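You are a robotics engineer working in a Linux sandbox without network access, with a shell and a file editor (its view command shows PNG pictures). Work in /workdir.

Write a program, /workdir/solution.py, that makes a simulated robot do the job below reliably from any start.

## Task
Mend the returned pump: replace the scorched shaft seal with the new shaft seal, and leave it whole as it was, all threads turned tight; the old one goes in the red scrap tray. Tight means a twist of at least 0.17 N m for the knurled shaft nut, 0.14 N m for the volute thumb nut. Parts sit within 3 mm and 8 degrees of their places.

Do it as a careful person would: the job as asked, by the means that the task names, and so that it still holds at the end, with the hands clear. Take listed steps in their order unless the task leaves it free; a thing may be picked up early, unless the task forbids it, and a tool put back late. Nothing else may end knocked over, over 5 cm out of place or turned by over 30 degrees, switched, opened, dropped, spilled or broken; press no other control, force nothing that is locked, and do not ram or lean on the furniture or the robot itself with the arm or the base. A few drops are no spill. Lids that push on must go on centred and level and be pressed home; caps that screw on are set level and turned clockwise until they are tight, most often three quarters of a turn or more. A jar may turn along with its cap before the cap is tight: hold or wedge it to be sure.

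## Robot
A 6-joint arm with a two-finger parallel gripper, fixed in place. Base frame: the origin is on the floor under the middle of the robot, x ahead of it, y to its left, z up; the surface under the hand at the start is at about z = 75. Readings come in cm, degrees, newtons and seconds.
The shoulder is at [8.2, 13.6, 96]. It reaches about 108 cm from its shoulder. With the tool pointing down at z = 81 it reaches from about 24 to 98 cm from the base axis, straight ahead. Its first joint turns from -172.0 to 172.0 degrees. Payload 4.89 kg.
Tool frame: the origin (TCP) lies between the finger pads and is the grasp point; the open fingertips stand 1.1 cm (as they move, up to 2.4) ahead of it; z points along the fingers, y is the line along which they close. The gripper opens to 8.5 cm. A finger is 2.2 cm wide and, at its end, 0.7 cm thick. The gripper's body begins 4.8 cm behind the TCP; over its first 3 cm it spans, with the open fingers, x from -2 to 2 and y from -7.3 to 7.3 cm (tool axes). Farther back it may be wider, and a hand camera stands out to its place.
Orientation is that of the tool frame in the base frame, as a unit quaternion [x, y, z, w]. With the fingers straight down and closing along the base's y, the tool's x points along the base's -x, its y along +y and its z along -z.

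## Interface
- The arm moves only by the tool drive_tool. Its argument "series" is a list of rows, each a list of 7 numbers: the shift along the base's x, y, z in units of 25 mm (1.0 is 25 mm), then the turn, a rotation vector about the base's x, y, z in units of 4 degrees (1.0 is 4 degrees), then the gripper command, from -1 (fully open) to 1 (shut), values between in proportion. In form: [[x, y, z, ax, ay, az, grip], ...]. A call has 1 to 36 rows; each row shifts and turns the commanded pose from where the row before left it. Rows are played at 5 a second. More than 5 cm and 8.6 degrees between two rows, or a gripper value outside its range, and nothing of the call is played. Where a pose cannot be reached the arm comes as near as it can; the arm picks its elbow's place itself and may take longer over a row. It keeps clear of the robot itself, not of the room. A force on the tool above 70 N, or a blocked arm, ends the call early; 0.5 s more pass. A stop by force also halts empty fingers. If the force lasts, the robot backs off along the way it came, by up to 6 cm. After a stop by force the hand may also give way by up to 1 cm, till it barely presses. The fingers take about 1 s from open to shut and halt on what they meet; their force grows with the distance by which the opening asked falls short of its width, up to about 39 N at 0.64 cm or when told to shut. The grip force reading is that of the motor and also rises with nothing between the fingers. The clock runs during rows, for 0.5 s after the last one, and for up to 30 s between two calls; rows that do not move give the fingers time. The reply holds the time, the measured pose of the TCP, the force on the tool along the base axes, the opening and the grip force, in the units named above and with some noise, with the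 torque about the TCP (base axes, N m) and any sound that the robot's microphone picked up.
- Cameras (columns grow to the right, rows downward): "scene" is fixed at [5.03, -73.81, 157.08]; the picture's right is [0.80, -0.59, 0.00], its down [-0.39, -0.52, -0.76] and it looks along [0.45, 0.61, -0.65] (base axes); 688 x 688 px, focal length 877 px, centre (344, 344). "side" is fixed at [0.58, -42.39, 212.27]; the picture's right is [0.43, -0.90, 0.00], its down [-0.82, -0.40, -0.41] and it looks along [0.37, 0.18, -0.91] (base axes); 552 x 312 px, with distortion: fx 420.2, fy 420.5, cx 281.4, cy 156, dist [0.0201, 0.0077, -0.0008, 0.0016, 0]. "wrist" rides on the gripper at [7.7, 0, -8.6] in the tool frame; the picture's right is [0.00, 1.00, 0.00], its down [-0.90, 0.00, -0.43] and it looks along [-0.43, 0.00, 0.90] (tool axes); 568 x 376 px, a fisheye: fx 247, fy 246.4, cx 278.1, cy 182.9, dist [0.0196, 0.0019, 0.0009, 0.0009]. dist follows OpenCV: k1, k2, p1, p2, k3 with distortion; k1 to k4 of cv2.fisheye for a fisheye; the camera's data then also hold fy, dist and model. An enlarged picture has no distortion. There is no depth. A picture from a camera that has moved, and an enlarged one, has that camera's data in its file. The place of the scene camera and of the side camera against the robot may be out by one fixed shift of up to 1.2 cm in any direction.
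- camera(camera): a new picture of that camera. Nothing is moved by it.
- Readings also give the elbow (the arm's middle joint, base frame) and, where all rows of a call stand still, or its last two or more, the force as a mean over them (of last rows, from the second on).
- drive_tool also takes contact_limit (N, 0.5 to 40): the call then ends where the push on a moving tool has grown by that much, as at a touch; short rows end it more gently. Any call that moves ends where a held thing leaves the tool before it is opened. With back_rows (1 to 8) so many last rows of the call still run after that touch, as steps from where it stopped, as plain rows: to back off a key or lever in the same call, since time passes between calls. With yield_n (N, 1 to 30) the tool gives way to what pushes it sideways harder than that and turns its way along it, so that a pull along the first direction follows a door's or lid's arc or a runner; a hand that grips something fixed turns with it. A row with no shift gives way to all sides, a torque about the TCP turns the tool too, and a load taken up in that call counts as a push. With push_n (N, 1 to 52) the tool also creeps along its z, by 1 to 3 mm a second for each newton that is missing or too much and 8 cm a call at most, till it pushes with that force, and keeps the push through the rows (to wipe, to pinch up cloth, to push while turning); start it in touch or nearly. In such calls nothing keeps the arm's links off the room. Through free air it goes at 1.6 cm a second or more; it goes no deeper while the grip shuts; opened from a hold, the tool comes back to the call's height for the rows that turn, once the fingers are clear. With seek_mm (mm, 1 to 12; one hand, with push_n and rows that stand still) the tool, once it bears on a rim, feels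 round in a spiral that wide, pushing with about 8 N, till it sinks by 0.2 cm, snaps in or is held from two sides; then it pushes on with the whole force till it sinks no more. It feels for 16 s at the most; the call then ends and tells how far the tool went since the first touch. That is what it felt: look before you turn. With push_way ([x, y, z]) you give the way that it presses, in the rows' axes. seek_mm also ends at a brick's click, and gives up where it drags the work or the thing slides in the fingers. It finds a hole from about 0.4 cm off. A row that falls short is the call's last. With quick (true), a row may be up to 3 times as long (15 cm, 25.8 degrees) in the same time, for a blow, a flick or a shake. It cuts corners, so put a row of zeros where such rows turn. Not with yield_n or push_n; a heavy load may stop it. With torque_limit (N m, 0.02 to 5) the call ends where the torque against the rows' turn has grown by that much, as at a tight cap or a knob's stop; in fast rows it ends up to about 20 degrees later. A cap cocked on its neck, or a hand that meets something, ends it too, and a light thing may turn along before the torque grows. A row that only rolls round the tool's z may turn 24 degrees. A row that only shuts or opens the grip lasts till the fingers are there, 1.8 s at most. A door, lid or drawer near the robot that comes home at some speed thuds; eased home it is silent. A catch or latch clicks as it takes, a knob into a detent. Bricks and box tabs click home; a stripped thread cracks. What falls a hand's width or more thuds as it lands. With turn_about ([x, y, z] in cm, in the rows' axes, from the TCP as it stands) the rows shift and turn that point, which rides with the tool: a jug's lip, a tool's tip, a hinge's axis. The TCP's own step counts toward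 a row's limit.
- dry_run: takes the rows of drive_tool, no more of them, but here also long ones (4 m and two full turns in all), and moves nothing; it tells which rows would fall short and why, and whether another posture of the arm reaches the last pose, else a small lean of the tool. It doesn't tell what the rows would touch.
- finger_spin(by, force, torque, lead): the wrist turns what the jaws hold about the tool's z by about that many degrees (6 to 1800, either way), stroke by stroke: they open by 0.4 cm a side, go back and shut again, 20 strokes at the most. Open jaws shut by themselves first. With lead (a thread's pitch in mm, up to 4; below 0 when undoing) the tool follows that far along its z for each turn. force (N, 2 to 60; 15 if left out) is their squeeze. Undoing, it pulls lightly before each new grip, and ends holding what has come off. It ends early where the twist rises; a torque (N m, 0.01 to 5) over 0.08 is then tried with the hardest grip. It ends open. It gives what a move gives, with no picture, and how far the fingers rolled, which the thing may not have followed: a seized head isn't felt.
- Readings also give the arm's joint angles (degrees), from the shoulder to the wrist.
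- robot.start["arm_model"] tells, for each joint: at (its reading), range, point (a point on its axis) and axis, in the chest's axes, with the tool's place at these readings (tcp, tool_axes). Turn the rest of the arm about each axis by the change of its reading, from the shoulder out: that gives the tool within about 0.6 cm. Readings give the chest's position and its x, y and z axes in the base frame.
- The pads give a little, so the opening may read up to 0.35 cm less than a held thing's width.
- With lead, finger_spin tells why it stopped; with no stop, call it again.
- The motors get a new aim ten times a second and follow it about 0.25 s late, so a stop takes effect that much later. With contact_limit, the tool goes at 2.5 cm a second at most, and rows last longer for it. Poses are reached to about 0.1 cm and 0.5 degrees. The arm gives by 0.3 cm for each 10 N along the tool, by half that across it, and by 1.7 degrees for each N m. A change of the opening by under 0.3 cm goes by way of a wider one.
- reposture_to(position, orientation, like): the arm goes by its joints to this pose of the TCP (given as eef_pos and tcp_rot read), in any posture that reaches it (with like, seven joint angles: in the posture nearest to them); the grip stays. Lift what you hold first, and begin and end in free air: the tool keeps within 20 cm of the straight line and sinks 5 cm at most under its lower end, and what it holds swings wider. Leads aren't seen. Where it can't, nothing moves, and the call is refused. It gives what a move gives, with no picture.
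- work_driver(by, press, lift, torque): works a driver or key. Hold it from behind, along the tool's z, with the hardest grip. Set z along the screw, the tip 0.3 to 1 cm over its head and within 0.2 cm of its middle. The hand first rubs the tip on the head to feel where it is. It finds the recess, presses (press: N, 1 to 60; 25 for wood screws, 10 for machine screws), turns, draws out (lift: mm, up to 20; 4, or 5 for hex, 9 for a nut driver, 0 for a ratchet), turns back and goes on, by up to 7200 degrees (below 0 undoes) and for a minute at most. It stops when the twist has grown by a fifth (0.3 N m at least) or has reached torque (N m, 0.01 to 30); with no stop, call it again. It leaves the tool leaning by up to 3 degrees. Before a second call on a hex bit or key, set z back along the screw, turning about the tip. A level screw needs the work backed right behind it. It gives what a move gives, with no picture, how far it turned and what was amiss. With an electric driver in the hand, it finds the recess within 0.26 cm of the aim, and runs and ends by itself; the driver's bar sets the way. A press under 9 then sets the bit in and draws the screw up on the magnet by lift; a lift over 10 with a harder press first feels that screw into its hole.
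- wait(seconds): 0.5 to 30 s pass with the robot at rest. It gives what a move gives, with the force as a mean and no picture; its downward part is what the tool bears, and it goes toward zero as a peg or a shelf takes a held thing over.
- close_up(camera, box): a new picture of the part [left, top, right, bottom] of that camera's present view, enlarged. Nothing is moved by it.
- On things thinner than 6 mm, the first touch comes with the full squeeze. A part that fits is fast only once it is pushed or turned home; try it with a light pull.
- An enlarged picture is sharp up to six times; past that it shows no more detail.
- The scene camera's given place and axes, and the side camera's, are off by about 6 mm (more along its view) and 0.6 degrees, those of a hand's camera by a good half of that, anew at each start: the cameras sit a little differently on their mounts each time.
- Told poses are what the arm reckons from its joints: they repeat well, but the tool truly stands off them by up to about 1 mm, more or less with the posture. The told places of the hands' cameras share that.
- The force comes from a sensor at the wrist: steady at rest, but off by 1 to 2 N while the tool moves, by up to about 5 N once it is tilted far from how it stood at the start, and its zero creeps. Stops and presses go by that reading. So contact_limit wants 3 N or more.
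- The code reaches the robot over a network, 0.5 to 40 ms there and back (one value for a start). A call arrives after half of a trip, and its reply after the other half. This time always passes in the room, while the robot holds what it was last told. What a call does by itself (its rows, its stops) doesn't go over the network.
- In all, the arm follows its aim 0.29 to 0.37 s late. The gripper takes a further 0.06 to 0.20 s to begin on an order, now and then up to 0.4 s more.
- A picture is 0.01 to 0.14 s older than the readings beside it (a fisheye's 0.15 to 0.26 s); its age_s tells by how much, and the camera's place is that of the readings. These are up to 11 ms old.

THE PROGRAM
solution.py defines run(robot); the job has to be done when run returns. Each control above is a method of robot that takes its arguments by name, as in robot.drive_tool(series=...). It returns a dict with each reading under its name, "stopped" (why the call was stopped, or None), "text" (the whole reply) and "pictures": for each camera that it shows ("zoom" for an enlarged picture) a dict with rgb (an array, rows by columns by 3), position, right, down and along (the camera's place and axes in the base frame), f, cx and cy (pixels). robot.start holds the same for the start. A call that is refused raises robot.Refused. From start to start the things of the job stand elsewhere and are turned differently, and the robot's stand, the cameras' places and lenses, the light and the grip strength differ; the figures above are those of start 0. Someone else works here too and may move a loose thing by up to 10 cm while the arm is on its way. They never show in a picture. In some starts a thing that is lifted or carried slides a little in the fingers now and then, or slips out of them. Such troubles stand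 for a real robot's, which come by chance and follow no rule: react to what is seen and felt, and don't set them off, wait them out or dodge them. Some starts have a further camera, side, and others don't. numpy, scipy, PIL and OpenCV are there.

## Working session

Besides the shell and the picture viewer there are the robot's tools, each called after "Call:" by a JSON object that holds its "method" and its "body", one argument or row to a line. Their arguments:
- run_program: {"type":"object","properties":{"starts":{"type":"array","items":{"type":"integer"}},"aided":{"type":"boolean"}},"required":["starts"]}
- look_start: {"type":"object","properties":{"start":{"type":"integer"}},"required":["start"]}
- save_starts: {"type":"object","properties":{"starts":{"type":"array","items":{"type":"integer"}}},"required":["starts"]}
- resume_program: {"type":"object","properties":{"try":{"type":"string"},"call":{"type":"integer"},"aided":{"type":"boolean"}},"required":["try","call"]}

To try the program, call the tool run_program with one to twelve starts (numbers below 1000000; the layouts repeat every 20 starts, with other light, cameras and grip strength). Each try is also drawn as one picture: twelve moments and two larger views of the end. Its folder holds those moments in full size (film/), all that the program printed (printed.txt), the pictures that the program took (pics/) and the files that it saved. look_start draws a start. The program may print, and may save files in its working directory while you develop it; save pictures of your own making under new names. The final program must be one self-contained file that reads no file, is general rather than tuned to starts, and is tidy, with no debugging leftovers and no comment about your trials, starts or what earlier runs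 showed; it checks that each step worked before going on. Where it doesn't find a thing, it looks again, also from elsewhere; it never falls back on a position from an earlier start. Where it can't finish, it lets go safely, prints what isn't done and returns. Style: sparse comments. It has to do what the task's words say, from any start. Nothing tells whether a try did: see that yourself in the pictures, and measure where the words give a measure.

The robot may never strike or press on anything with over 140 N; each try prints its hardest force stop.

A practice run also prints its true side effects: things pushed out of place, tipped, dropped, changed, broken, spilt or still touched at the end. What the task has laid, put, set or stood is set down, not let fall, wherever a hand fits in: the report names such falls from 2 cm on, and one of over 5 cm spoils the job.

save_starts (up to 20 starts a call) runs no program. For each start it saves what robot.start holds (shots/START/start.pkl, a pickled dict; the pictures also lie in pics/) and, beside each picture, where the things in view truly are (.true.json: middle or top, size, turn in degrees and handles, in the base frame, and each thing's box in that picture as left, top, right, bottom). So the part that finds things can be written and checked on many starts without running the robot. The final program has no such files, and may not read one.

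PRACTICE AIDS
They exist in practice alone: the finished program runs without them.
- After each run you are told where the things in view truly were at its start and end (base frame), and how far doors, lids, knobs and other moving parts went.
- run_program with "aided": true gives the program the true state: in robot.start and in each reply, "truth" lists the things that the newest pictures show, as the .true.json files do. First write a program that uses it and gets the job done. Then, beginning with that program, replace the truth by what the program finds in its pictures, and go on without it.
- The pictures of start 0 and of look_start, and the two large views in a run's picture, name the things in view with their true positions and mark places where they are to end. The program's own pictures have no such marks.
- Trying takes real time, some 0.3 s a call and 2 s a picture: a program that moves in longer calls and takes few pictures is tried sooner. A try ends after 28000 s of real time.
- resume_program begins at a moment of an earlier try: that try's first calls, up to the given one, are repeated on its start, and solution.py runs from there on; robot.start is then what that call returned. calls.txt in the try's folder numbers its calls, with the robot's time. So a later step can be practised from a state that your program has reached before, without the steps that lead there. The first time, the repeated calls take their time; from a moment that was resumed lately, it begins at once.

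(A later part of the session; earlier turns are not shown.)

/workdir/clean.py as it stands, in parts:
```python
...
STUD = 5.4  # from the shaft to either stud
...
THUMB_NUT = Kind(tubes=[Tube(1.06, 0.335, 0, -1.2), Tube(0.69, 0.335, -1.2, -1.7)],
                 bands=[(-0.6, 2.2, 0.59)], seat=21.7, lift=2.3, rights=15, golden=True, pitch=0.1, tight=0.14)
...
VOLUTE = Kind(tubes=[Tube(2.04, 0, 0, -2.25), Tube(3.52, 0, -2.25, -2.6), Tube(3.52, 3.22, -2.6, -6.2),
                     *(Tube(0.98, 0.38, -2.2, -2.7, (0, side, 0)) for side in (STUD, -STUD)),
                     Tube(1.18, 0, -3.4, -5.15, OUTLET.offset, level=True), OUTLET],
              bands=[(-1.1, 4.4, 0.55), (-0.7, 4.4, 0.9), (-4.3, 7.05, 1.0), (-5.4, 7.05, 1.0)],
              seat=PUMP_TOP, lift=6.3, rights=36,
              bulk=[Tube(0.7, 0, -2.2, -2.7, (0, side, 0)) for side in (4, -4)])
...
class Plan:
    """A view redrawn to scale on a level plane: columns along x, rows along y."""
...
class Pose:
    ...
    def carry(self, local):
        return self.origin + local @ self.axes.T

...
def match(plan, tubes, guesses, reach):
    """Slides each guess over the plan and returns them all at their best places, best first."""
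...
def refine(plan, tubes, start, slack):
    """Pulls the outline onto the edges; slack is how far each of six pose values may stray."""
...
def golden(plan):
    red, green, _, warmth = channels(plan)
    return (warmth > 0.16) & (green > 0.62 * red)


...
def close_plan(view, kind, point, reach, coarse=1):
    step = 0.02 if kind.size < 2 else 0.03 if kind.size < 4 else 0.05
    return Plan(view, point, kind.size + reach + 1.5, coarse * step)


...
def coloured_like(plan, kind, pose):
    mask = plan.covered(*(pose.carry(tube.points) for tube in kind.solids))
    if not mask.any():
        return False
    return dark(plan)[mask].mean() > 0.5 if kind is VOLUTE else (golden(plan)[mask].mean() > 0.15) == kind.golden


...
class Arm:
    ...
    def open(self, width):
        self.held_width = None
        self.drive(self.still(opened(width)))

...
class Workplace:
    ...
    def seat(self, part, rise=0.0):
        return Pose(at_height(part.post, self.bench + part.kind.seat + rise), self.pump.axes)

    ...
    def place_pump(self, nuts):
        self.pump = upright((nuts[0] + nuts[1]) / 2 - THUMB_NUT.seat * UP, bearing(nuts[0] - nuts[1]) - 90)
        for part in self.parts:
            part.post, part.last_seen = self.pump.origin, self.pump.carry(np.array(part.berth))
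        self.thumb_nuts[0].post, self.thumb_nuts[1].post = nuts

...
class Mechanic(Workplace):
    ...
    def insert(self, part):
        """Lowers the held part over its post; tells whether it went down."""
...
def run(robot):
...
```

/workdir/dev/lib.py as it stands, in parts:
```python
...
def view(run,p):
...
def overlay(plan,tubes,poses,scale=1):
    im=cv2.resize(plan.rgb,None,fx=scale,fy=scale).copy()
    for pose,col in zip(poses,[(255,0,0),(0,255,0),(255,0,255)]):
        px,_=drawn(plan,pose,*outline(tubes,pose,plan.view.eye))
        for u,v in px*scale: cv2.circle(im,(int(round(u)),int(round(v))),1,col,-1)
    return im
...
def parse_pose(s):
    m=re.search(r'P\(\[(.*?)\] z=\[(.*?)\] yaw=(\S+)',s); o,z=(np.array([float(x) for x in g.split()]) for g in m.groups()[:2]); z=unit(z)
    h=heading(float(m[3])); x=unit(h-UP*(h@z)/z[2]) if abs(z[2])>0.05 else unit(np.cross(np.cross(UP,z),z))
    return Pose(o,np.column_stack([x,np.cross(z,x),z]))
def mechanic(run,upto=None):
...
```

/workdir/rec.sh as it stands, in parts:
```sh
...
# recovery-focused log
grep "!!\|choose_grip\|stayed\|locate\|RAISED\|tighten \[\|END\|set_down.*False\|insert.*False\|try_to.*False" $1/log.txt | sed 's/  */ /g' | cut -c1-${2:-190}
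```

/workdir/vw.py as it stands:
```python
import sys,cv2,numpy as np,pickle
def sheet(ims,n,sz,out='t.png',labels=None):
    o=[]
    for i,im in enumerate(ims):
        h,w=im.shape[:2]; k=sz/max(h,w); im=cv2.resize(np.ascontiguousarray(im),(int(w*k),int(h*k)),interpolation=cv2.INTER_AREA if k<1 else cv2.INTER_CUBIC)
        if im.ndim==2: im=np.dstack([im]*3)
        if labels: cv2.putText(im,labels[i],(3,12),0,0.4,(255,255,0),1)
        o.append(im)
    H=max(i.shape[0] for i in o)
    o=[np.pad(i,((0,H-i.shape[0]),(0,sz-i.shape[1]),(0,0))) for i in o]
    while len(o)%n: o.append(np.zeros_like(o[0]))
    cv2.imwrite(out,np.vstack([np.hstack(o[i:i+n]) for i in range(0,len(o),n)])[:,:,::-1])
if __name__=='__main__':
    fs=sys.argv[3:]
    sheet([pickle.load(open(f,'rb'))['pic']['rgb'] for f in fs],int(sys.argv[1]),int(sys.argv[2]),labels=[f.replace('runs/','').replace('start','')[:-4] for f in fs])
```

```bash
cd /workdir/dev && cat > t13.py <<'E'
from lib import *
import multiprocessing as mp
cv2.setNumThreads(1)
def work(run):
    out=[]
    m=mechanic(run); m.place_pump([m.pump.carry(np.array([0,s*STUD,THUMB_NUT.seat])) for s in (1,-1)])
    for l in open(f'../runs/{run}/log.txt'):
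        k=re.search(r' p(\d+)\] on_post \[volute\] -> P',l)
        if k:
            v=view(run,int(k[1])); part=m.volute; kind=VOLUTE
            plan=close_plan(v,kind,m.seat(part).origin,0.8)
            guesses=[m.seat(part,r) for r in np.arange(-0.1,kind.lift-0.5,0.1)]
            poses=[refine(plan,kind.tubes,p,[0.004,0.004,0.3,0,0,1.0]) for p in match(plan,kind.tubes,guesses,1.5*plan.step)[:2]]
            p=max(poses,key=lambda p:p.fit); old=parse_pose(l.split('->')[1])
            out.append((overlay(plan,kind.tubes,[p]),f'{run[-3:]} {p.fit:.2f}/{l.split("fit=")[1][:4]} z{p.origin[2]:.2f}/{old.origin[2]:.2f} {coloured_like(plan,kind,p)}'))
    return out
if __name__=='__main__':
    runs=['021_start101','021_start102','021_start104','021_start105','021_start109','021_start110','021_start7','022_start16','022_start17','022_start115']
    with mp.Pool(2) as P: r=sum(P.map(work,runs),[])
    print('\n'.join(x[1] for x in r)); sheet([x[0] for x in r[:8]],4,330,labels=[x[1] for x in r[:8]])
E
python3 t13.py
```

```text
multiprocessing.pool.RemoteTraceback: 
"""
Traceback (most recent call last):
  File "/workdir/dev/t13.py", line 6, in work
    m=mechanic(run); m.place_pump([m.pump.carry(np.array([0,s*STUD,THUMB_NUT.seat])) for s in (1,-1)])
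                                   ^^^^^^^^^^^^
AttributeError: 'NoneType' object has no attribute 'carry'
"""

The above exception was the direct cause of the following exception:

Traceback (most recent call last):
  File "/workdir/dev/t13.py", line 19, in <module>
    with mp.Pool(2) as P: r=sum(P.map(work,runs),[])
                                ~~~~~^^^^^^^^^^^
AttributeError: 'NoneType' object has no attribute 'carry'
```

```bash
cd /workdir/dev && sed -i 's/    m=mechanic(run); m.place/    m=mechanic(run)\n    if m.pump is None: return []\n    m.place/' t13.py && python3 t13.py
```

```text
101 0.45/0.40 z97.24/97.26 True
101 0.45/0.43 z97.23/97.26 True
104 0.43/0.41 z97.21/97.26 True
104 0.42/0.39 z97.18/97.21 True
105 0.45/0.42 z97.17/97.25 True
105 0.47/0.43 z97.23/97.26 True
109 0.45/0.41 z97.19/97.23 True
109 0.41/0.37 z97.16/97.18 True
rt7 0.44/0.40 z97.27/97.26 True
rt7 0.44/0.40 z97.26/97.24 True
```

View /workdir/dev/t.png

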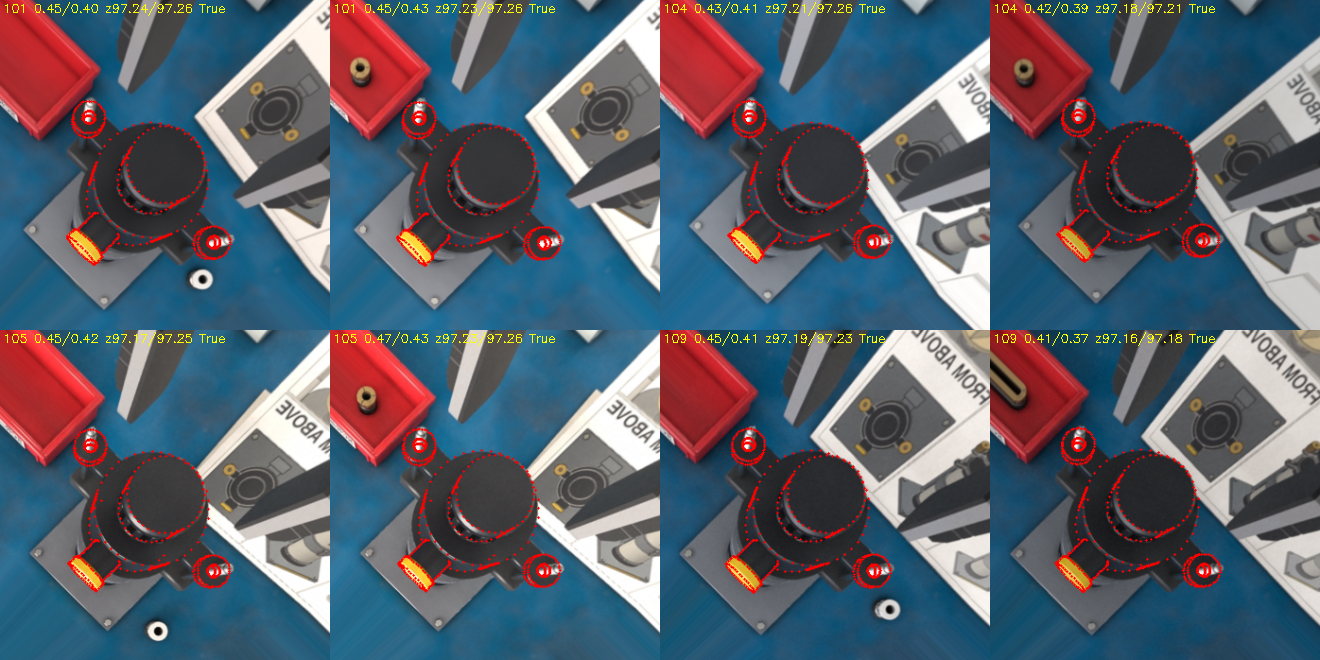

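Call:
{"method": "run_program", "body": {
  "starts": [140,141,142,143,144,145,146,147,148,149,153,154],
  "aided": true
}}

```text
start 140: the program ran to its end; ended at 716 s after 411 calls; force stops 0; side effects: none; picture: runs/024_start140/film.png
truly, at the start (base frame, cm): new shaft seal middle [47.2, -5.1, 75.9], turned -42.0 degrees; pump volute middle [45.9, -23.0, 94.1], turned -90.0 degrees; knurled shaft nut middle [47.0, -23.0, 95.4], turned -90.0 degrees; volute thumb nut middle [47.0, -17.6, 95.8], turned -90.0 degrees; volute thumb nut middle [47.0, -28.4, 95.8], turned -90.0 degrees; red scrap tray top [55.0, -44.0, 75.4], turned -90.0 degrees
truly, at the end (base frame, cm): new shaft seal middle [47.2, -5.1, 75.9], turned -42.0 degrees; open impeller middle [47.0, -23.0, 93.7], turned -90.0 degrees; pump volute middle [41.9, 7.0, 78.1], turned -90.0 degrees; knurled shaft nut middle [38.9, -4.9, 75.8], turned 134.0 degrees; volute thumb nut middle [42.9, 19.0, 75.8], turned -64.0 degrees; volute thumb nut middle [50.9, 19.0, 75.8], turned 105.0 degrees; scorched shaft seal middle [47.0, -23.0, 91.9], turned -90.0 degrees; red scrap tray top [55.0, -44.0, 75.4], turned -90.0 degrees; leaflet middle [71.6, -5.8, 88.3], turned -95.0 degrees
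Stopped: the shaft nut could not be stood upright. Not done: take off the shaft nut; take off the impeller; put the scorched seal in the scrap tray; fit the new seal; fit the impeller; fit the shaft nut; tighten the shaft nut; fit the volute; fit the left thumb nut; fit the right thumb nut; tighten the thumb nuts.

start 141: the program ran to its end; ended at 1747 s after 967 calls; force stops 0; side effects: sr volute was dropped, not set down; sr impeller was dropped, not set down; picture: runs/024_start141/film.png
truly, at the start (base frame, cm): new shaft seal middle [36.9, -57.4, 75.9], turned -169.0 degrees; pump volute middle [23.2, -62.8, 94.1], turned -135.0 degrees; volute thumb nut middle [27.9, -59.8, 95.8], turned -135.0 degrees; volute thumb nut middle [20.2, -67.5, 95.8], turned -135.0 degrees; red scrap tray top [14.8, -84.1, 75.4], turned -135.0 degrees
truly, at the end (base frame, cm): new shaft seal middle [24.0, -63.7, 91.9], turned 47.0 degrees; pump volute middle [23.3, -62.8, 94.1], turned -136.0 degrees; volute thumb nut middle [27.9, -59.8, 95.8], turned -146.0 degrees; volute thumb nut middle [20.2, -67.5, 95.8], turned -133.0 degrees; scorched shaft seal middle [14.8, -84.0, 76.3], turned 178.0 degrees; red scrap tray top [14.8, -84.1, 75.4], turned -135.0 degrees; red scrap tray middle [14.8, -84.1, 76.7], turned -135.0 degrees
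Done: the pump has its new seal and all three nuts are tight.

start 142: the program ran to its end; ended at 2692 s after 411 calls; force stops 0; side effects: none; picture: runs/024_start142/film.png
truly, at the start (base frame, cm): new shaft seal middle [43.8, -53.0, 75.9], turned -94.0 degrees; pump volute middle [26.8, -59.3, 94.1], turned -135.0 degrees; knurled shaft nut middle [27.6, -60.1, 95.4], turned -135.0 degrees; volute thumb nut middle [31.4, -56.3, 95.8], turned -135.0 degrees; volute thumb nut middle [23.7, -63.9, 95.8], turned -135.0 degrees; red scrap tray top [18.4, -80.6, 75.4], turned -135.0 degrees
truly, at the end (base frame, cm): new shaft seal middle [43.8, -53.0, 75.9], turned -94.0 degrees; open impeller middle [27.6, -60.1, 93.7], turned -135.0 degrees; pump volute middle [32.2, -54.9, 93.6], turned -173.0 degrees; knurled shaft nut middle [27.6, -60.1, 95.4], turned -135.0 degrees; volute thumb nut middle [54.4, -27.5, 75.8], turned -119.0 degrees; volute thumb nut middle [59.9, -33.1, 75.8], turned -109.0 degrees; red scrap tray top [18.4, -80.6, 75.4], turned -135.0 degrees; leaflet middle [59.5, -64.2, 88.3], turned -148.0 degrees
Stopped: the volute could not be picked up. Not done: take off the volute; take off the shaft nut; take off the impeller; put the scorched seal in the scrap tray; fit the new seal; fit the impeller; fit the shaft nut; tighten the shaft nut; fit the volute; fit the left thumb nut; fit the right thumb nut; tighten the thumb nuts.

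start 143: the program ran to its end; ended at 1787 s after 984 calls; force stops 0; side effects: sr seal old was dropped, not set down; scorched shaft seal was let fall 19 cm into its place; picture: runs/024_start143/film.png
truly, at the start (base frame, cm): new shaft seal middle [26.6, -43.2, 75.9], turned -17.0 degrees; pump volute middle [19.7, -52.2, 94.1], turned -135.0 degrees; volute thumb nut middle [24.3, -49.2, 95.8], turned -135.0 degrees; volute thumb nut middle [16.7, -56.9, 95.8], turned -135.0 degrees; red scrap tray top [11.3, -73.5, 75.4], turned -135.0 degrees
truly, at the end (base frame, cm): new shaft seal middle [20.5, -53.0, 91.9], turned -18.0 degrees; pump volute middle [19.7, -52.3, 94.1], turned -135.0 degrees; volute thumb nut middle [24.3, -49.2, 95.8], turned -134.0 degrees; volute thumb nut middle [16.7, -56.9, 95.8], turned 174.0 degrees; scorched shaft seal middle [11.3, -73.5, 76.3], turned -132.0 degrees; red scrap tray top [11.3, -73.5, 75.4], turned -135.0 degrees; red scrap tray middle [11.3, -73.5, 76.7], turned -135.0 degrees; leaflet middle [52.1, -59.3, 88.3], turned -133.0 degrees
Done: the pump has its new seal and all three nuts are tight.

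start 144: the program ran to its end; ended at 1690 s after 753 calls; force stops 0; side effects: sr seal old was dropped, not set down; scorched shaft seal was let fall 21 cm into its place; picture: runs/024_start144/film.png
truly, at the start (base frame, cm): new shaft seal middle [31.1, -44.4, 75.9], turned 1.0 degrees; pump volute middle [19.7, -59.3, 94.1], turned -135.0 degrees; volute thumb nut middle [24.3, -56.3, 95.8], turned -135.0 degrees; volute thumb nut middle [16.7, -63.9, 95.8], turned -135.0 degrees; red scrap tray top [11.3, -80.6, 75.4], turned -135.0 degrees
truly, at the end (base frame, cm): new shaft seal middle [20.5, -60.1, 91.9], turned 0.0 degrees; open impeller middle [20.5, -60.1, 93.7], turned -150.0 degrees; pump volute middle [24.3, -54.3, 93.2], turned -173.0 degrees; knurled shaft nut middle [20.5, -60.1, 95.4], turned -134.0 degrees; volute thumb nut middle [47.3, -27.5, 75.8], turned -109.0 degrees; volute thumb nut middle [55.8, -30.3, 75.8], turned -101.0 degrees; scorched shaft seal middle [11.0, -80.7, 76.7], turned 45.0 degrees; red scrap tray top [11.3, -80.6, 75.4], turned -135.0 degrees
Stopped: the volute was not found. Not done: fit the volute; fit the left thumb nut; fit the right thumb nut; tighten the thumb nuts.

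start 145: the program ran to its end; ended at 1543 s after 909 calls; force stops 0; side effects: sr seal old was dropped, not set down; scorched shaft seal was let fall 16 cm into its place; picture: runs/024_start145/film.png
truly, at the start (base frame, cm): new shaft seal middle [27.4, -42.9, 75.9], turned 175.0 degrees; pump volute middle [19.7, -52.2, 94.1], turned -135.0 degrees; knurled shaft nut middle [20.5, -53.0, 95.4], turned -135.0 degrees; volute thumb nut middle [24.3, -49.2, 95.8], turned -135.0 degrees; volute thumb nut middle [16.7, -56.9, 95.8], turned -135.0 degrees; red scrap tray top [11.3, -73.5, 75.4], turned -135.0 degrees; leaflet middle [52.2, -55.0, 88.3], turned -139.0 degrees
truly, at the end (base frame, cm): new shaft seal middle [20.5, -53.0, 91.9], turned 6.0 degrees; pump volute middle [19.7, -52.2, 94.1], turned -136.0 degrees; knurled shaft nut middle [20.5, -53.0, 95.4], turned -129.0 degrees; volute thumb nut middle [24.3, -49.2, 95.8], turned 164.0 degrees; volute thumb nut middle [16.7, -56.9, 95.8], turned -129.0 degrees; scorched shaft seal middle [11.2, -73.6, 76.3], turned -135.0 degrees; red scrap tray top [11.3, -73.5, 75.4], turned -135.0 degrees; red scrap tray middle [11.3, -73.5, 76.7], turned -135.0 degrees; leaflet middle [52.2, -55.0, 88.3], turned -139.0 degrees
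Done: the pump has its new seal and all three nuts are tight.

start 146: the program ran to its end; ended at 836 s after 459 calls; force stops 0; side effects: sr shaft nut on the floor; picture: runs/024_start146/film.png
truly, at the start (base frame, cm): new shaft seal middle [33.6, -40.0, 75.9], turned -139.0 degrees; pump volute middle [19.7, -52.2, 94.1], turned -135.0 degrees; knurled shaft nut middle [20.5, -53.0, 95.4], turned -135.0 degrees; volute thumb nut middle [24.3, -49.2, 95.8], turned -135.0 degrees; volute thumb nut middle [16.7, -56.9, 95.8], turned -135.0 degrees; red scrap tray top [11.3, -73.5, 75.4], turned -135.0 degrees; red scrap tray middle [11.3, -73.5, 76.7], turned -135.0 degrees
truly, at the end (base frame, cm): new shaft seal middle [20.5, -53.0, 91.9], turned -139.0 degrees; open impeller middle [20.5, -53.1, 93.7], turned -137.0 degrees; pump volute middle [38.1, -28.2, 78.1], turned -135.0 degrees; volute thumb nut middle [47.3, -20.5, 75.8], turned -111.0 degrees; volute thumb nut middle [54.4, -24.7, 75.8], turned -93.0 degrees; scorched shaft seal middle [11.2, -73.6, 76.3], turned -143.0 degrees; red scrap tray top [11.3, -73.5, 75.4], turned -135.0 degrees; leaflet middle [46.3, -51.9, 88.3], turned -130.0 degrees
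Stopped: the shaft nut could not be picked up. Not done: fit the shaft nut; tighten the shaft nut; fit the volute; fit the left thumb nut; fit the right thumb nut; tighten the thumb nuts.

start 147: the program ran to its end; ended at 1692 s after 331 calls; force stops 0; side effects: none; picture: runs/024_start147/film.png
truly, at the start (base frame, cm): new shaft seal middle [38.5, -51.1, 75.9], turned -54.0 degrees; pump volute middle [23.2, -62.8, 94.1], turned -135.0 degrees; knurled shaft nut middle [24.0, -63.6, 95.4], turned -135.0 degrees; volute thumb nut middle [27.8, -59.8, 95.8], turned -135.0 degrees; volute thumb nut middle [20.2, -67.5, 95.8], turned -135.0 degrees; red scrap tray top [14.8, -84.1, 75.4], turned -135.0 degrees
truly, at the end (base frame, cm): new shaft seal middle [38.5, -51.1, 75.9], turned -54.0 degrees; open impeller middle [24.0, -63.6, 93.7], turned -135.0 degrees; pump volute middle [29.4, -58.9, 93.5], turned 155.0 degrees; knurled shaft nut middle [24.0, -63.6, 95.4], turned -135.0 degrees; volute thumb nut middle [50.8, -31.0, 75.8], turned -58.0 degrees; volute thumb nut middle [56.5, -36.7, 75.8], turned -105.0 degrees; red scrap tray top [14.8, -84.1, 75.4], turned -135.0 degrees
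Stopped: the volute was not found. Not done: take off the volute; take off the shaft nut; take off the impeller; put the scorched seal in the scrap tray; fit the new seal; fit the impeller; fit the shaft nut; tighten the shaft nut; fit the volute; fit the left thumb nut; fit the right thumb nut; tighten the thumb nuts.

start 148: the program ran to its end; ended at 858 s after 370 calls; force stops 0; side effects: sr seal old was dropped, not set down; scorched shaft seal was let fall 24 cm into its place; picture: runs/024_start148/film.png
truly, at the start (base frame, cm): new shaft seal middle [17.3, -42.4, 75.9], turned -141.0 degrees; pump volute middle [23.2, -55.8, 94.1], turned -135.0 degrees; volute thumb nut middle [27.8, -52.8, 95.8], turned -135.0 degrees; volute thumb nut middle [20.2, -60.4, 95.8], turned -135.0 degrees; red scrap tray top [14.8, -77.1, 75.4], turned -135.0 degrees
truly, at the end (base frame, cm): new shaft seal middle [17.3, -42.4, 75.9], turned -141.0 degrees; open impeller middle [38.2, -48.1, 75.9], turned -135.0 degrees; pump volute middle [41.7, -31.7, 78.1], turned -135.0 degrees; knurled shaft nut middle [31.1, -41.0, 75.8], turned -108.0 degrees; volute thumb nut middle [50.9, -24.1, 75.8], turned -116.0 degrees; volute thumb nut middle [56.5, -29.7, 75.8], turned -105.0 degrees; scorched shaft seal middle [12.8, -77.4, 76.3], turned 26.0 degrees; red scrap tray top [14.8, -77.1, 75.4], turned -135.0 degrees
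Stopped: the scorched seal was not found. Not done: put the scorched seal in the scrap tray; fit the new seal; fit the impeller; fit the shaft nut; tighten the shaft nut; fit the volute; fit the left thumb nut; fit the right thumb nut; tighten the thumb nuts.

start 149: the program ran to its end; ended at 793 s after 375 calls; force stops 0; side effects: sr seal old was dropped, not set down; sr impeller was dropped, not set down; sr volute was dropped, not set down; scorched shaft seal was let fall 22 cm into its place; picture: runs/024_start149/film.png
truly, at the start (base frame, cm): new shaft seal middle [33.5, -56.8, 75.9], turned 22.0 degrees; pump volute middle [16.1, -62.8, 94.1], turned -135.0 degrees; volute thumb nut middle [20.8, -59.8, 95.8], turned -135.0 degrees; volute thumb nut middle [13.1, -67.5, 95.8], turned -135.0 degrees; red scrap tray top [7.8, -84.1, 75.4], turned -135.0 degrees
truly, at the end (base frame, cm): new shaft seal middle [33.5, -56.8, 75.9], turned 22.0 degrees; open impeller middle [2.8, -69.3, 75.9], turned -145.0 degrees; pump volute middle [34.6, -38.9, 78.1], turned -135.0 degrees; knurled shaft nut middle [24.1, -48.1, 75.8], turned -102.0 degrees; volute thumb nut middle [43.9, -31.1, 75.8], turned -106.0 degrees; volute thumb nut middle [49.7, -36.9, 75.8], turned -98.0 degrees; scorched shaft seal middle [10.8, -76.0, 75.9], turned -136.0 degrees; red scrap tray top [7.8, -84.3, 75.4], turned -136.0 degrees; red scrap tray middle [7.8, -84.3, 76.7], turned -136.0 degrees; leaflet middle [45.3, -70.8, 88.3], turned -133.0 degrees
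Stopped: the scorched seal could not be picked up. Not done: put the scorched seal in the scrap tray; fit the new seal; fit the impeller; fit the shaft nut; tighten the shaft nut; fit the volute; fit the left thumb nut; fit the right thumb nut; tighten the thumb nuts.

start 153: the program ran to its end; ended at 1555 s after 585 calls; force stops 0; side effects: sr seal old was dropped, not set down; sr impeller was dropped, not set down; sr volute was dropped, not set down; scorched shaft seal was let fall 24 cm into its place; picture: runs/024_start153/film.png
truly, at the start (base frame, cm): new shaft seal middle [30.2, -41.1, 75.9], turned 100.0 degrees; pump volute middle [33.8, -52.2, 94.1], turned -135.0 degrees; knurled shaft nut middle [34.6, -53.0, 95.4], turned -135.0 degrees; volute thumb nut middle [38.5, -49.2, 95.8], turned -135.0 degrees; volute thumb nut middle [30.8, -56.9, 95.8], turned -135.0 degrees; red scrap tray top [25.4, -73.5, 75.4], turned -135.0 degrees
truly, at the end (base frame, cm): new shaft seal middle [30.2, -41.1, 75.9], turned 100.0 degrees; open impeller middle [48.8, -44.7, 75.9], turned 147.0 degrees; pump volute middle [52.3, -28.3, 78.1], turned -135.0 degrees; knurled shaft nut middle [41.7, -37.5, 75.8], turned -119.0 degrees; volute thumb nut middle [61.6, -20.6, 75.8], turned -110.0 degrees; volute thumb nut middle [67.2, -26.4, 75.8], turned -118.0 degrees; scorched shaft seal middle [22.0, -73.2, 76.3], turned -24.0 degrees; red scrap tray top [25.4, -73.5, 75.4], turned -135.0 degrees; red scrap tray middle [25.4, -73.5, 76.7], turned -135.0 degrees
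Stopped: the scorched seal was not found. Not done: put the scorched seal in the scrap tray; fit the new seal; fit the impeller; fit the shaft nut; tighten the shaft nut; fit the volute; fit the left thumb nut; fit the right thumb nut; tighten the thumb nuts.

start 154: the program ran to its end; ended at 538 s after 281 calls; force stops 0; side effects: sr impeller on the floor; picture: runs/024_start154/film.png
truly, at the start (base frame, cm): new shaft seal middle [42.1, -46.1, 75.9], turned -179.0 degrees; pump volute middle [26.8, -45.1, 94.1], turned -135.0 degrees; volute thumb nut middle [31.4, -42.1, 95.8], turned -135.0 degrees; volute thumb nut middle [23.8, -49.8, 95.8], turned -135.0 degrees; red scrap tray top [18.4, -66.5, 75.4], turned -135.0 degrees
truly, at the end (base frame, cm): new shaft seal middle [42.1, -46.1, 75.9], turned -179.0 degrees; pump volute middle [45.1, -21.1, 78.1], turned -135.0 degrees; knurled shaft nut middle [34.7, -30.5, 75.8], turned -116.0 degrees; volute thumb nut middle [54.4, -13.4, 75.8], turned -119.0 degrees; volute thumb nut middle [60.1, -19.1, 75.8], turned -79.0 degrees; scorched shaft seal middle [27.6, -46.0, 91.9], turned -134.0 degrees; red scrap tray top [18.4, -66.5, 75.4], turned -135.0 degrees
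Stopped: the impeller was not found. Not done: take off the impeller; put the scorched seal in the scrap tray; fit the new seal; fit the impeller; fit the shaft nut; tighten the shaft nut; fit the volute; fit the left thumb nut; fit the right thumb nut; tighten the thumb nuts.
```

```bash
cd /workdir; for s in 140 141 142 143 144 145 146 147 148 149 153 154; do echo "== $s: $(grep -c FORCED runs/024_start$s/log.txt) forced"; grep "FORCED\|left the" runs/024_start$s/log.txt | sed 's/  */ /g' | cut -c1-110; done
```

```text
== 140: 2 forced
 !! FORCED right thumb nut 134 230.2 [47.4, -23.88, 102.03] [ 0. -1. 27.]
 !! FORCED shaft nut 272 496.7 [44.97, -18.23, 102.04] [-2. 5. 27.]
== 141: 10 forced
 !! FORCED impeller 225 392.6 [33.95, -58.95, 100.36] [ 4. 10. 25.]
 !! FORCED impeller 248 437.1 [45.43, -53.9, 88.92] [ 8. 22. 14.]
 !! FORCED scorched seal 286 493.8 [18.46, -75.3, 102.26] [ 4. -12. 27.]
 !! FORCED scorched seal 307 531.6 [18.99, -73.71, 81.84] [ 4. -11. 7.]
 !! FORCED new seal 368 651.8 [31.86, -59.94, 101.87] [ 3. 8. 27.]
 !! FORCED new seal 392 707.0 [53.76, -45.26, 79.7] [ 8. 34. 5.]
 !! FORCED impeller 469 854.4 [39.58, -56.25, 96.45] [ 6. 16. 21.]
 !! FORCED impeller 490 883.4 [40.27, -55.83, 87.82] [ 6. 17. 13.]
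 !! FORCED volute 657 1139.4 [24.13, -63.66, 105.94] [ 0. 0. 31.]
 !! FORCED volute 678 1209.3 [15.68, -54.35, 104.49] [-12. 1. 29.]
== 142: 1 forced
 !! FORCED volute 150 266.6 [32.9, -52.97, 105.98] [-1. 9. 31.]
== 143: 9 forced
 !! FORCED volute 147 268.6 [38.81, -29.06, 85.13] [-4. 30. 10.]
 !! FORCED volute 168 310.4 [39.37, -31.22, 86.66] [-2. 29. 12.]
 !! FORCED scorched seal 277 511.7 [20.5, -53.07, 102.19] [ 0. 0. 27.]
 !! FORCED scorched seal 295 541.6 [11.36, -73.58, 93.16] [ 8. -21. 18.]
 !! FORCED volute 522 920.6 [29.07, -41.77, 105.85] [-2. 14. 31.]
 !! FORCED volute 543 989.4 [38.79, -29.0, 81.32] [-4. 30. 6.]
 !! FORCED left thumb nut 627 1203.3 [27.95, -44.72, 102.0] [-1. 11. 27.]
 !! FORCED right thumb nut 700 1337.6 [46.04, -32.1, 89.08] [ 3. 33. 14.]
 !! FORCED right thumb nut 752 1435.0 [53.13, -26.12, 81.87] [ 4. 42. 7.]
== 144: 11 forced
 !! FORCED volute 152 277.9 [35.95, -33.14, 85.16] [-8. 30. 10.]
 !! FORCED volute 173 318.5 [36.04, -33.23, 83.16] [-8. 30. 8.]
 !! FORCED shaft nut 272 575.6 [22.18, -51.57, 102.04] [-5. 7. 27.]
 !! FORCED impeller 347 721.6 [31.81, -55.56, 102.79] [ 5. 11. 28.]
 !! FORCED impeller 368 757.6 [34.55, -54.37, 89.19] [ 6. 14. 14.]
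 !! FORCED scorched seal 407 817.0 [14.27, -73.68, 102.17] [ 5. -14. 27.]
 !! FORCED scorched seal 430 859.1 [11.09, -80.65, 93.07] [ 8. -21. 18.]
 !! FORCED new seal 478 943.9 [31.08, -44.3, 101.83] [-4. 19. 27.]
 !! FORCED new seal 499 978.0 [31.04, -44.22, 83.6] [-4. 19. 9.]
 !! FORCED impeller 543 1048.3 [34.6, -54.48, 96.77] [ 6. 14. 22.]
 !! FORCED volute 708 1311.9 [21.45, -58.54, 105.87] [-0. 2. 31.]
== 145: 6 forced
 !! FORCED impeller 218 391.2 [28.29, -48.01, 102.85] [ 2. 9. 28.]
 !! FORCED impeller 273 488.1 [38.46, -43.98, 83.58] [ 6. 19. 9.]
 !! FORCED scorched seal 315 551.6 [11.21, -73.59, 90.16] [ 8. -21. 15.]
 !! FORCED new seal 365 642.5 [27.45, -42.91, 101.94] [-2. 12. 27.]
 !! FORCED new seal 389 691.3 [24.01, -48.15, 101.84] [-1. 6. 27.]
 !! FORCED left thumb nut 619 1081.2 [42.39, -26.43, 88.02] [-3. 34. 13.]
== 146: 6 forced
 !! FORCED impeller 226 405.5 [20.51, -52.98, 102.99] [-0. 0. 28.]
 !! FORCED impeller 241 430.3 [6.38, -58.73, 80.17] [ -6. -14. 5.]
 !! FORCED scorched seal 282 488.9 [20.51, -53.05, 102.24] [ 0. -0. 27.]
 !! FORCED scorched seal 300 514.0 [20.46, -53.06, 102.18] [-0. -0. 27.]
 !! FORCED impeller 364 620.8 [6.34, -58.65, 99.89] [ -6. -14. 25.]
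 !! FORCED shaft nut 408 684.9 [20.51, -53.09, 102.12] [ 0. -0. 27.]
== 147: 2 forced
 !! FORCED left thumb nut 79 134.9 [37.51, -47.74, 100.41] [-2. 21. 25.]
 !! FORCED volute 169 301.4 [27.97, -57.64, 105.88] [-1. 7. 31.]
== 148: 4 forced
 !! FORCED volute 149 272.7 [34.84, -42.37, 103.61] [-2. 18. 29.]
 !! FORCED volute 182 444.6 [40.93, -36.11, 89.28] [-3. 26. 14.]
 !! FORCED impeller 296 705.5 [38.15, -47.96, 86.6] [ 4. 16. 12.]
 !! FORCED scorched seal 334 765.3 [14.78, -76.93, 102.19] [ 8. -21. 27.]
== 149: 4 forced
 !! FORCED volute 151 266.0 [32.18, -43.87, 94.19] [-3. 25. 19.]
 !! FORCED impeller 247 439.2 [8.41, -67.05, 102.87] [-4. -8. 28.]
 !! FORCED impeller 278 533.1 [1.83, -69.31, 97.54] [ -7. -15. 23.]
 !! FORCED scorched seal 316 595.1 [10.16, -77.85, 102.21] [ 5. -15. 27.]
== 153: 6 forced
 !! FORCED left thumb nut 82 137.4 [61.6, -20.57, 83.35] [-4. 42. 8.]
 !! 180 313.3 [34.55, -53.06, 104.55] ['stopped in row 14: the held thing left the tool; the commanded pose is
 !! FORCED volute 208 419.0 [47.94, -36.7, 106.94] [-2. 21. 32.]
 !! FORCED volute 263 768.5 [53.97, -28.81, 89.29] [-4. 31. 14.]
 !! FORCED impeller 389 1080.6 [48.8, -44.59, 89.95] [ 4. 16. 15.]
 !! FORCED impeller 411 1121.2 [50.09, -42.18, 88.96] [ 3. 19. 14.]
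 !! FORCED scorched seal 512 1342.5 [25.19, -73.47, 102.15] [ 8. -21. 27.]
== 154: 2 forced
 !! FORCED right thumb nut 132 235.9 [39.3, -36.63, 102.04] [ 2. 15. 27.]
 !! FORCED impeller 243 446.8 [38.86, -39.13, 102.92] [ 3. 13. 28.]
```

```bash
cd /workdir && cat > dev/slips.py <<'E'
import glob,re,sys
sys.path.insert(0,'/workdir/dev')
from lib import *
for f in sorted(glob.glob('/workdir/runs/0*/log.txt')):
    run=f.split('/')[-2]
    if int(run[:3])<int(sys.argv[1]): continue
    pump=None; held=None; ls=open(f).readlines(); out=[]; t0=0; n=0
    for i,l in enumerate(ls):
        if '] measure_pump' in l and 'True' in l and 'P(' in l:
            try: pump=parse_pose(l)
            except Exception: pass
        m=re.search(r'\[(\d+) c\d+ p\d+\] close_on \[(.*?) P.*True',l)
        if m: held=m[2]; t0=int(m[1]); n+=1
        m=re.search(r'!! (\d+) (\S+) (\[.*?\]).*left the',l)
        if m and pump:
            p=((np.array(eval(m[3]))-pump.origin)@pump.axes).round(0).astype(int)
            out.append(f'#{n} {held} {p.tolist()} dt{float(m[2])-t0:.0f}')
    if out: print(run[:3],run[9:],n,'|','; '.join(out))
E
python3 dev/slips.py 10
```

```text
013 3 16 | #12 right thumb nut [0, 18, 22] dt2
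017 26 9 | #4 shaft nut [-8, -5, 27] dt4
017 3 11 | #11 volute [-3, 6, 31] dt4
020 26 16 | #13 left thumb nut [-4, 39, 27] dt3; #14 left thumb nut [-3, 41, 6] dt5
020 3 19 | #1 left thumb nut [-4, 42, 18] dt7; #2 left thumb nut [-4, 42, 6] dt2; #12 shaft nut [-1, 1, 27] dt4; #15 left thumb nut [-4, 42, 27] dt3
020 7 5 | #5 impeller [3, 11, 28] dt5
021 101 16 | #11 left thumb nut [0, 5, 27] dt6; #13 left thumb nut [-5, 42, 7] dt2; #14 left thumb nut [-3, 42, 17] dt3
021 109 14 | #9 shaft nut [-3, 9, 27] dt4
021 112 17 | #2 right thumb nut [4, 42, 4] dt8; #13 left thumb nut [-4, 42, 27] dt3
021 113 16 | #9 shaft nut [-6, 16, 20] dt3; #10 shaft nut [-7, 13, 8] dt4
023 126 5 | #2 right thumb nut [4, 46, 4] dt9
023 136 12 | #10 scorched seal [8, -21, 12] dt7
024 153 16 | #4 volute [0, 0, 30] dt3
```

```bash
cd /workdir && awk '/FORCED shaft nut/{f=1} f' runs/024_start140/log.txt | grep -v "examine\| pick \|free_spot\|close_on" | sed 's/  */ /g' | cut -c1-200 | head -32
```

```text
 !! FORCED shaft nut 272 496.7 [44.97, -18.23, 102.04] [-2. 5. 27.]
 set_down [[41. -8.97 74.96] R(-180,0)] RAISED Dropped 
 try_to_remove [shaft nut] RAISED Dropped 
 [511 c281 p48] on_post [shaft nut] -> None 
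 [514 c284 p50] locate [shaft nut] -> None 
 [514 c284 p50] choose_grip [shaft nut []] -> G(gain0 w2.4 ang8 o[0.06 0.23 1.18] relR(-105,7)) 
 [524 c287 p51] stayed [shaft nut] -> True 
 [533 c292 p52] look_in_hand [] -> None P([ 0.03 -0.01 1.21] z=[ 0.13 0. -0.99] yaw=-104.8 fit=0.67) TRUE d=[-0. -0.04 -0.09] tilt=1
 [538 c294 p53] look_in_hand [] -> None P([ 0.03 -0.01 1.2 ] z=[ 0.13 0. -0.99] yaw=-104.8 fit=0.61) TRUE d=[ 0.04 0.06 -0.01] tilt=0
 [544 c299 p54] set_down [[38.99 -4.97 74.96] R(-120,7)] -> True 
 [544 c299 p54] choose_grip [shaft nut []] -> G(gain0 w2.4 ang8 o[0.23 0. 1.18] relR(-180,7)) 
 [552 c302 p55] stayed [shaft nut] -> True 
 [563 c310 p56] look_in_hand [] -> None P([ 0.09 -0.01 1.19] z=[ 0.13 0. -0.99] yaw=180.0 fit=0.69) TRUE d=[ 0. -0.02 -0.09] tilt=1
 [566 c312 p57] look_in_hand [] -> None P([ 0.1 -0.01 1.19] z=[ 0.13 0. -0.99] yaw=-180.0 fit=0.69) TRUE d=[ 0.06 -0.02 -0.08] tilt=1
 [572 c317 p58] set_down [[38.99 -4.97 74.96] R(-165,7)] -> True 
 [572 c317 p58] choose_grip [shaft nut []] -> G(gain0 w2.4 ang8 o[0.23 0. 1.18] relR(-180,7)) 
 [578 c320 p59] stayed [shaft nut] -> True 
 [588 c326 p60] look_in_hand [] -> None P([ 0.09 -0.01 1.15] z=[ 0.13 -0.01 -0.99] yaw=-179.7 fit=0.67) TRUE d=[-0. -0.04 -0.09] tilt=0
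 [590 c328 p61] look_in_hand [] -> None P([ 0.09 -0.01 1.15] z=[ 0.13 -0.01 -0.99] yaw=-179.7 fit=0.66) TRUE d=[-0.01 0. -0. ] tilt=0
 [596 c333 p62] set_down [[38.99 -4.97 74.96] R(-165,7)] -> True 
 [596 c333 p62] choose_grip [shaft nut []] -> G(gain0 w2.4 ang8 o[0.23 0. 1.18] relR(-180,7)) 
 [603 c336 p63] stayed [shaft nut] -> True 
 [611 c341 p64] look_in_hand [] -> None P([0.07 0.01 1.18] z=[ 0.13 0.01 -0.99] yaw=179.7 fit=0.70) TRUE d=[ 0.01 0.04 -0.09] tilt=0
 [614 c343 p65] look_in_hand [] -> None P([0.07 0. 1.18] z=[ 0.13 0.01 -0.99] yaw=179.7 fit=0.65) TRUE d=[ 0.03 -0.01 -0.01] tilt=1
 [620 c348 p66] set_down [[38.99 -4.97 74.96] R(-165,7)] -> True 
 [620 c348 p66] choose_grip [shaft nut []] -> G(gain0 w2.4 ang8 o[0.23 0. 1.18] relR(-180,7)) 
 [625 c351 p67] stayed [shaft nut] -> True 
 [633 c356 p68] look_in_hand [] -> None P([ 0.08 -0. 1.25] z=[ 0.13 -0. -0.99] yaw=179.7 fit=0.68) TRUE d=[ 0.03 -0.01 -0.09] tilt=0
 [636 c358 p69] look_in_hand [] -> None P([ 0.08 -0.01 1.25] z=[ 0.13 -0. -0.99] yaw=179.7 fit=0.64) TRUE d=[ 0.03 -0.01 -0.04] tilt=1
 [642 c363 p70] set_down [[38.99 -4.97 74.96] R(-165,7)] -> True 
 [642 c363 p70] choose_grip [shaft nut []] -> G(gain0 w2.4 ang8 o[0.23 0. 1.18] relR(-180,7)) 
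 [647 c366 p71] stayed [shaft nut] -> True 
```

```bash
cd /workdir && for s in 148 153; do awk '/FORCED scorched/{f=1} f' runs/024_start$s/log.txt | sed 's/  */ /g' | cut -c1-150 | head -12; done; awk '/FORCED scorched/{f=1} f' runs/024_start149/log.txt | grep -v examine | sed 's/  */ /g' | cut -c1-190 | head -14
```

```text
 !! FORCED scorched seal 334 765.3 [14.78, -76.93, 102.19] [ 8. -21. 27.]
 try_to_scrap [scorched seal] RAISED Dropped 
 [780 c343 p70] on_post [scorched seal] -> None 
 [787 c348 p73] examine [scorched seal [ 38.93 -83.64 75.04] 1.5805] -> None 
 locate [scorched seal] RAISED Stuck the scorched seal was not found
 fetch [scorched seal] RAISED Stuck the scorched seal was not found
 try_to_scrap [scorched seal] RAISED Stuck the scorched seal was not found
 !! FORCED scorched seal 512 1342.5 [25.19, -73.47, 102.15] [ 8. -21. 27.]
 try_to_scrap [scorched seal] RAISED Dropped 
 [1357 c521 p134] on_post [scorched seal] -> None 
 [1364 c526 p137] examine [scorched seal [ 52.78 -69.11 75.02] 1.5805] -> None 
 [1364 c527 p138] examine [scorched seal [ 59.23 -71.96 75.02] 1.5805] -> None 
 [1442 c550 p150] examine [scorched seal [ 47.96 -25.58 75.02] 1.5805] -> P([ 47.76 -24.37 76.31] z=[-0.73 0.69 0. ] yaw=169.4 fit=0.45) 
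 [1442 c550 p150] locate [scorched seal] -> None 
 [1442 c550 p150] choose_grip [scorched seal []] -> G(gain0 w2.6 ang75 o[-1.95 -0.52 -0.52] relR(140,-14)) 
 [1456 c553 p151] examine [scorched seal [ 48.41 -24.99 75.02]] -> None 
 [1456 c553 p151] stayed [scorched seal] -> False 
 [1466 c558 p154] examine [scorched seal [ 48.61 -24.97 75.02] 1.5805] -> None 
 [1529 c573 p162] examine [scorched seal [ 48.39 -25.33 75.02] 1.5805] -> None 
 !! FORCED scorched seal 316 595.1 [10.16, -77.85, 102.21] [ 5. -15. 27.]
 try_to_scrap [scorched seal] RAISED Dropped 
 [609 c325 p64] on_post [scorched seal] -> None 
 [612 c328 p66] locate [scorched seal] -> None 
 [612 c328 p66] choose_grip [scorched seal []] -> G(gain2 w2.6 ang0 o[0.43 0.42 0.84] relR(-135,0)) 
 [628 c331 p67] stayed [scorched seal] -> False 
 [636 c334 p69] locate [scorched seal] -> None 
 [636 c334 p69] choose_grip [scorched seal []] -> G(gain2 w2.6 ang0 o[0.43 0.42 0.84] relR(-135,0)) 
 [650 c337 p70] stayed [scorched seal] -> False 
 [658 c340 p72] locate [scorched seal] -> None 
 [658 c340 p72] choose_grip [scorched seal []] -> G(gain2 w2.6 ang0 o[0.43 0.42 0.84] relR(-135,0)) 
 [672 c343 p73] stayed [scorched seal] -> False 
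 [681 c346 p75] locate [scorched seal] -> None 
 [681 c346 p75] choose_grip [scorched seal []] -> G(gain2 w2.6 ang0 o[0.43 0.42 0.84] relR(-135,0)) 
```

```bash
cd /workdir/dev && cat > t14.py <<'E'
from lib import *
ims=[];labs=[]
for run,ps,true in (('024_start148',(71,72,74),[12.8,-77.4,76.3]),('024_start153',(135,136,139),[22,-73.2,76.3]),('024_start149',(66,67),[10.8,-76,75.9])):
    for p in ps:
        v=view(run,p); pl=Plan(v,np.array(true),7,0.045); im=pl.rgb.copy()
        g=golden(Plan(v,np.array(true),7,0.15)); 
        ims.append(im); labs.append(f'{run[-3:]} p{p} gold {g.sum()*.0225:.1f} eye {(v.eye-true).round(0)}')
sheet(ims,4,310,labels=labs)
E
python3 t14.py
```

```text
(no output)
```

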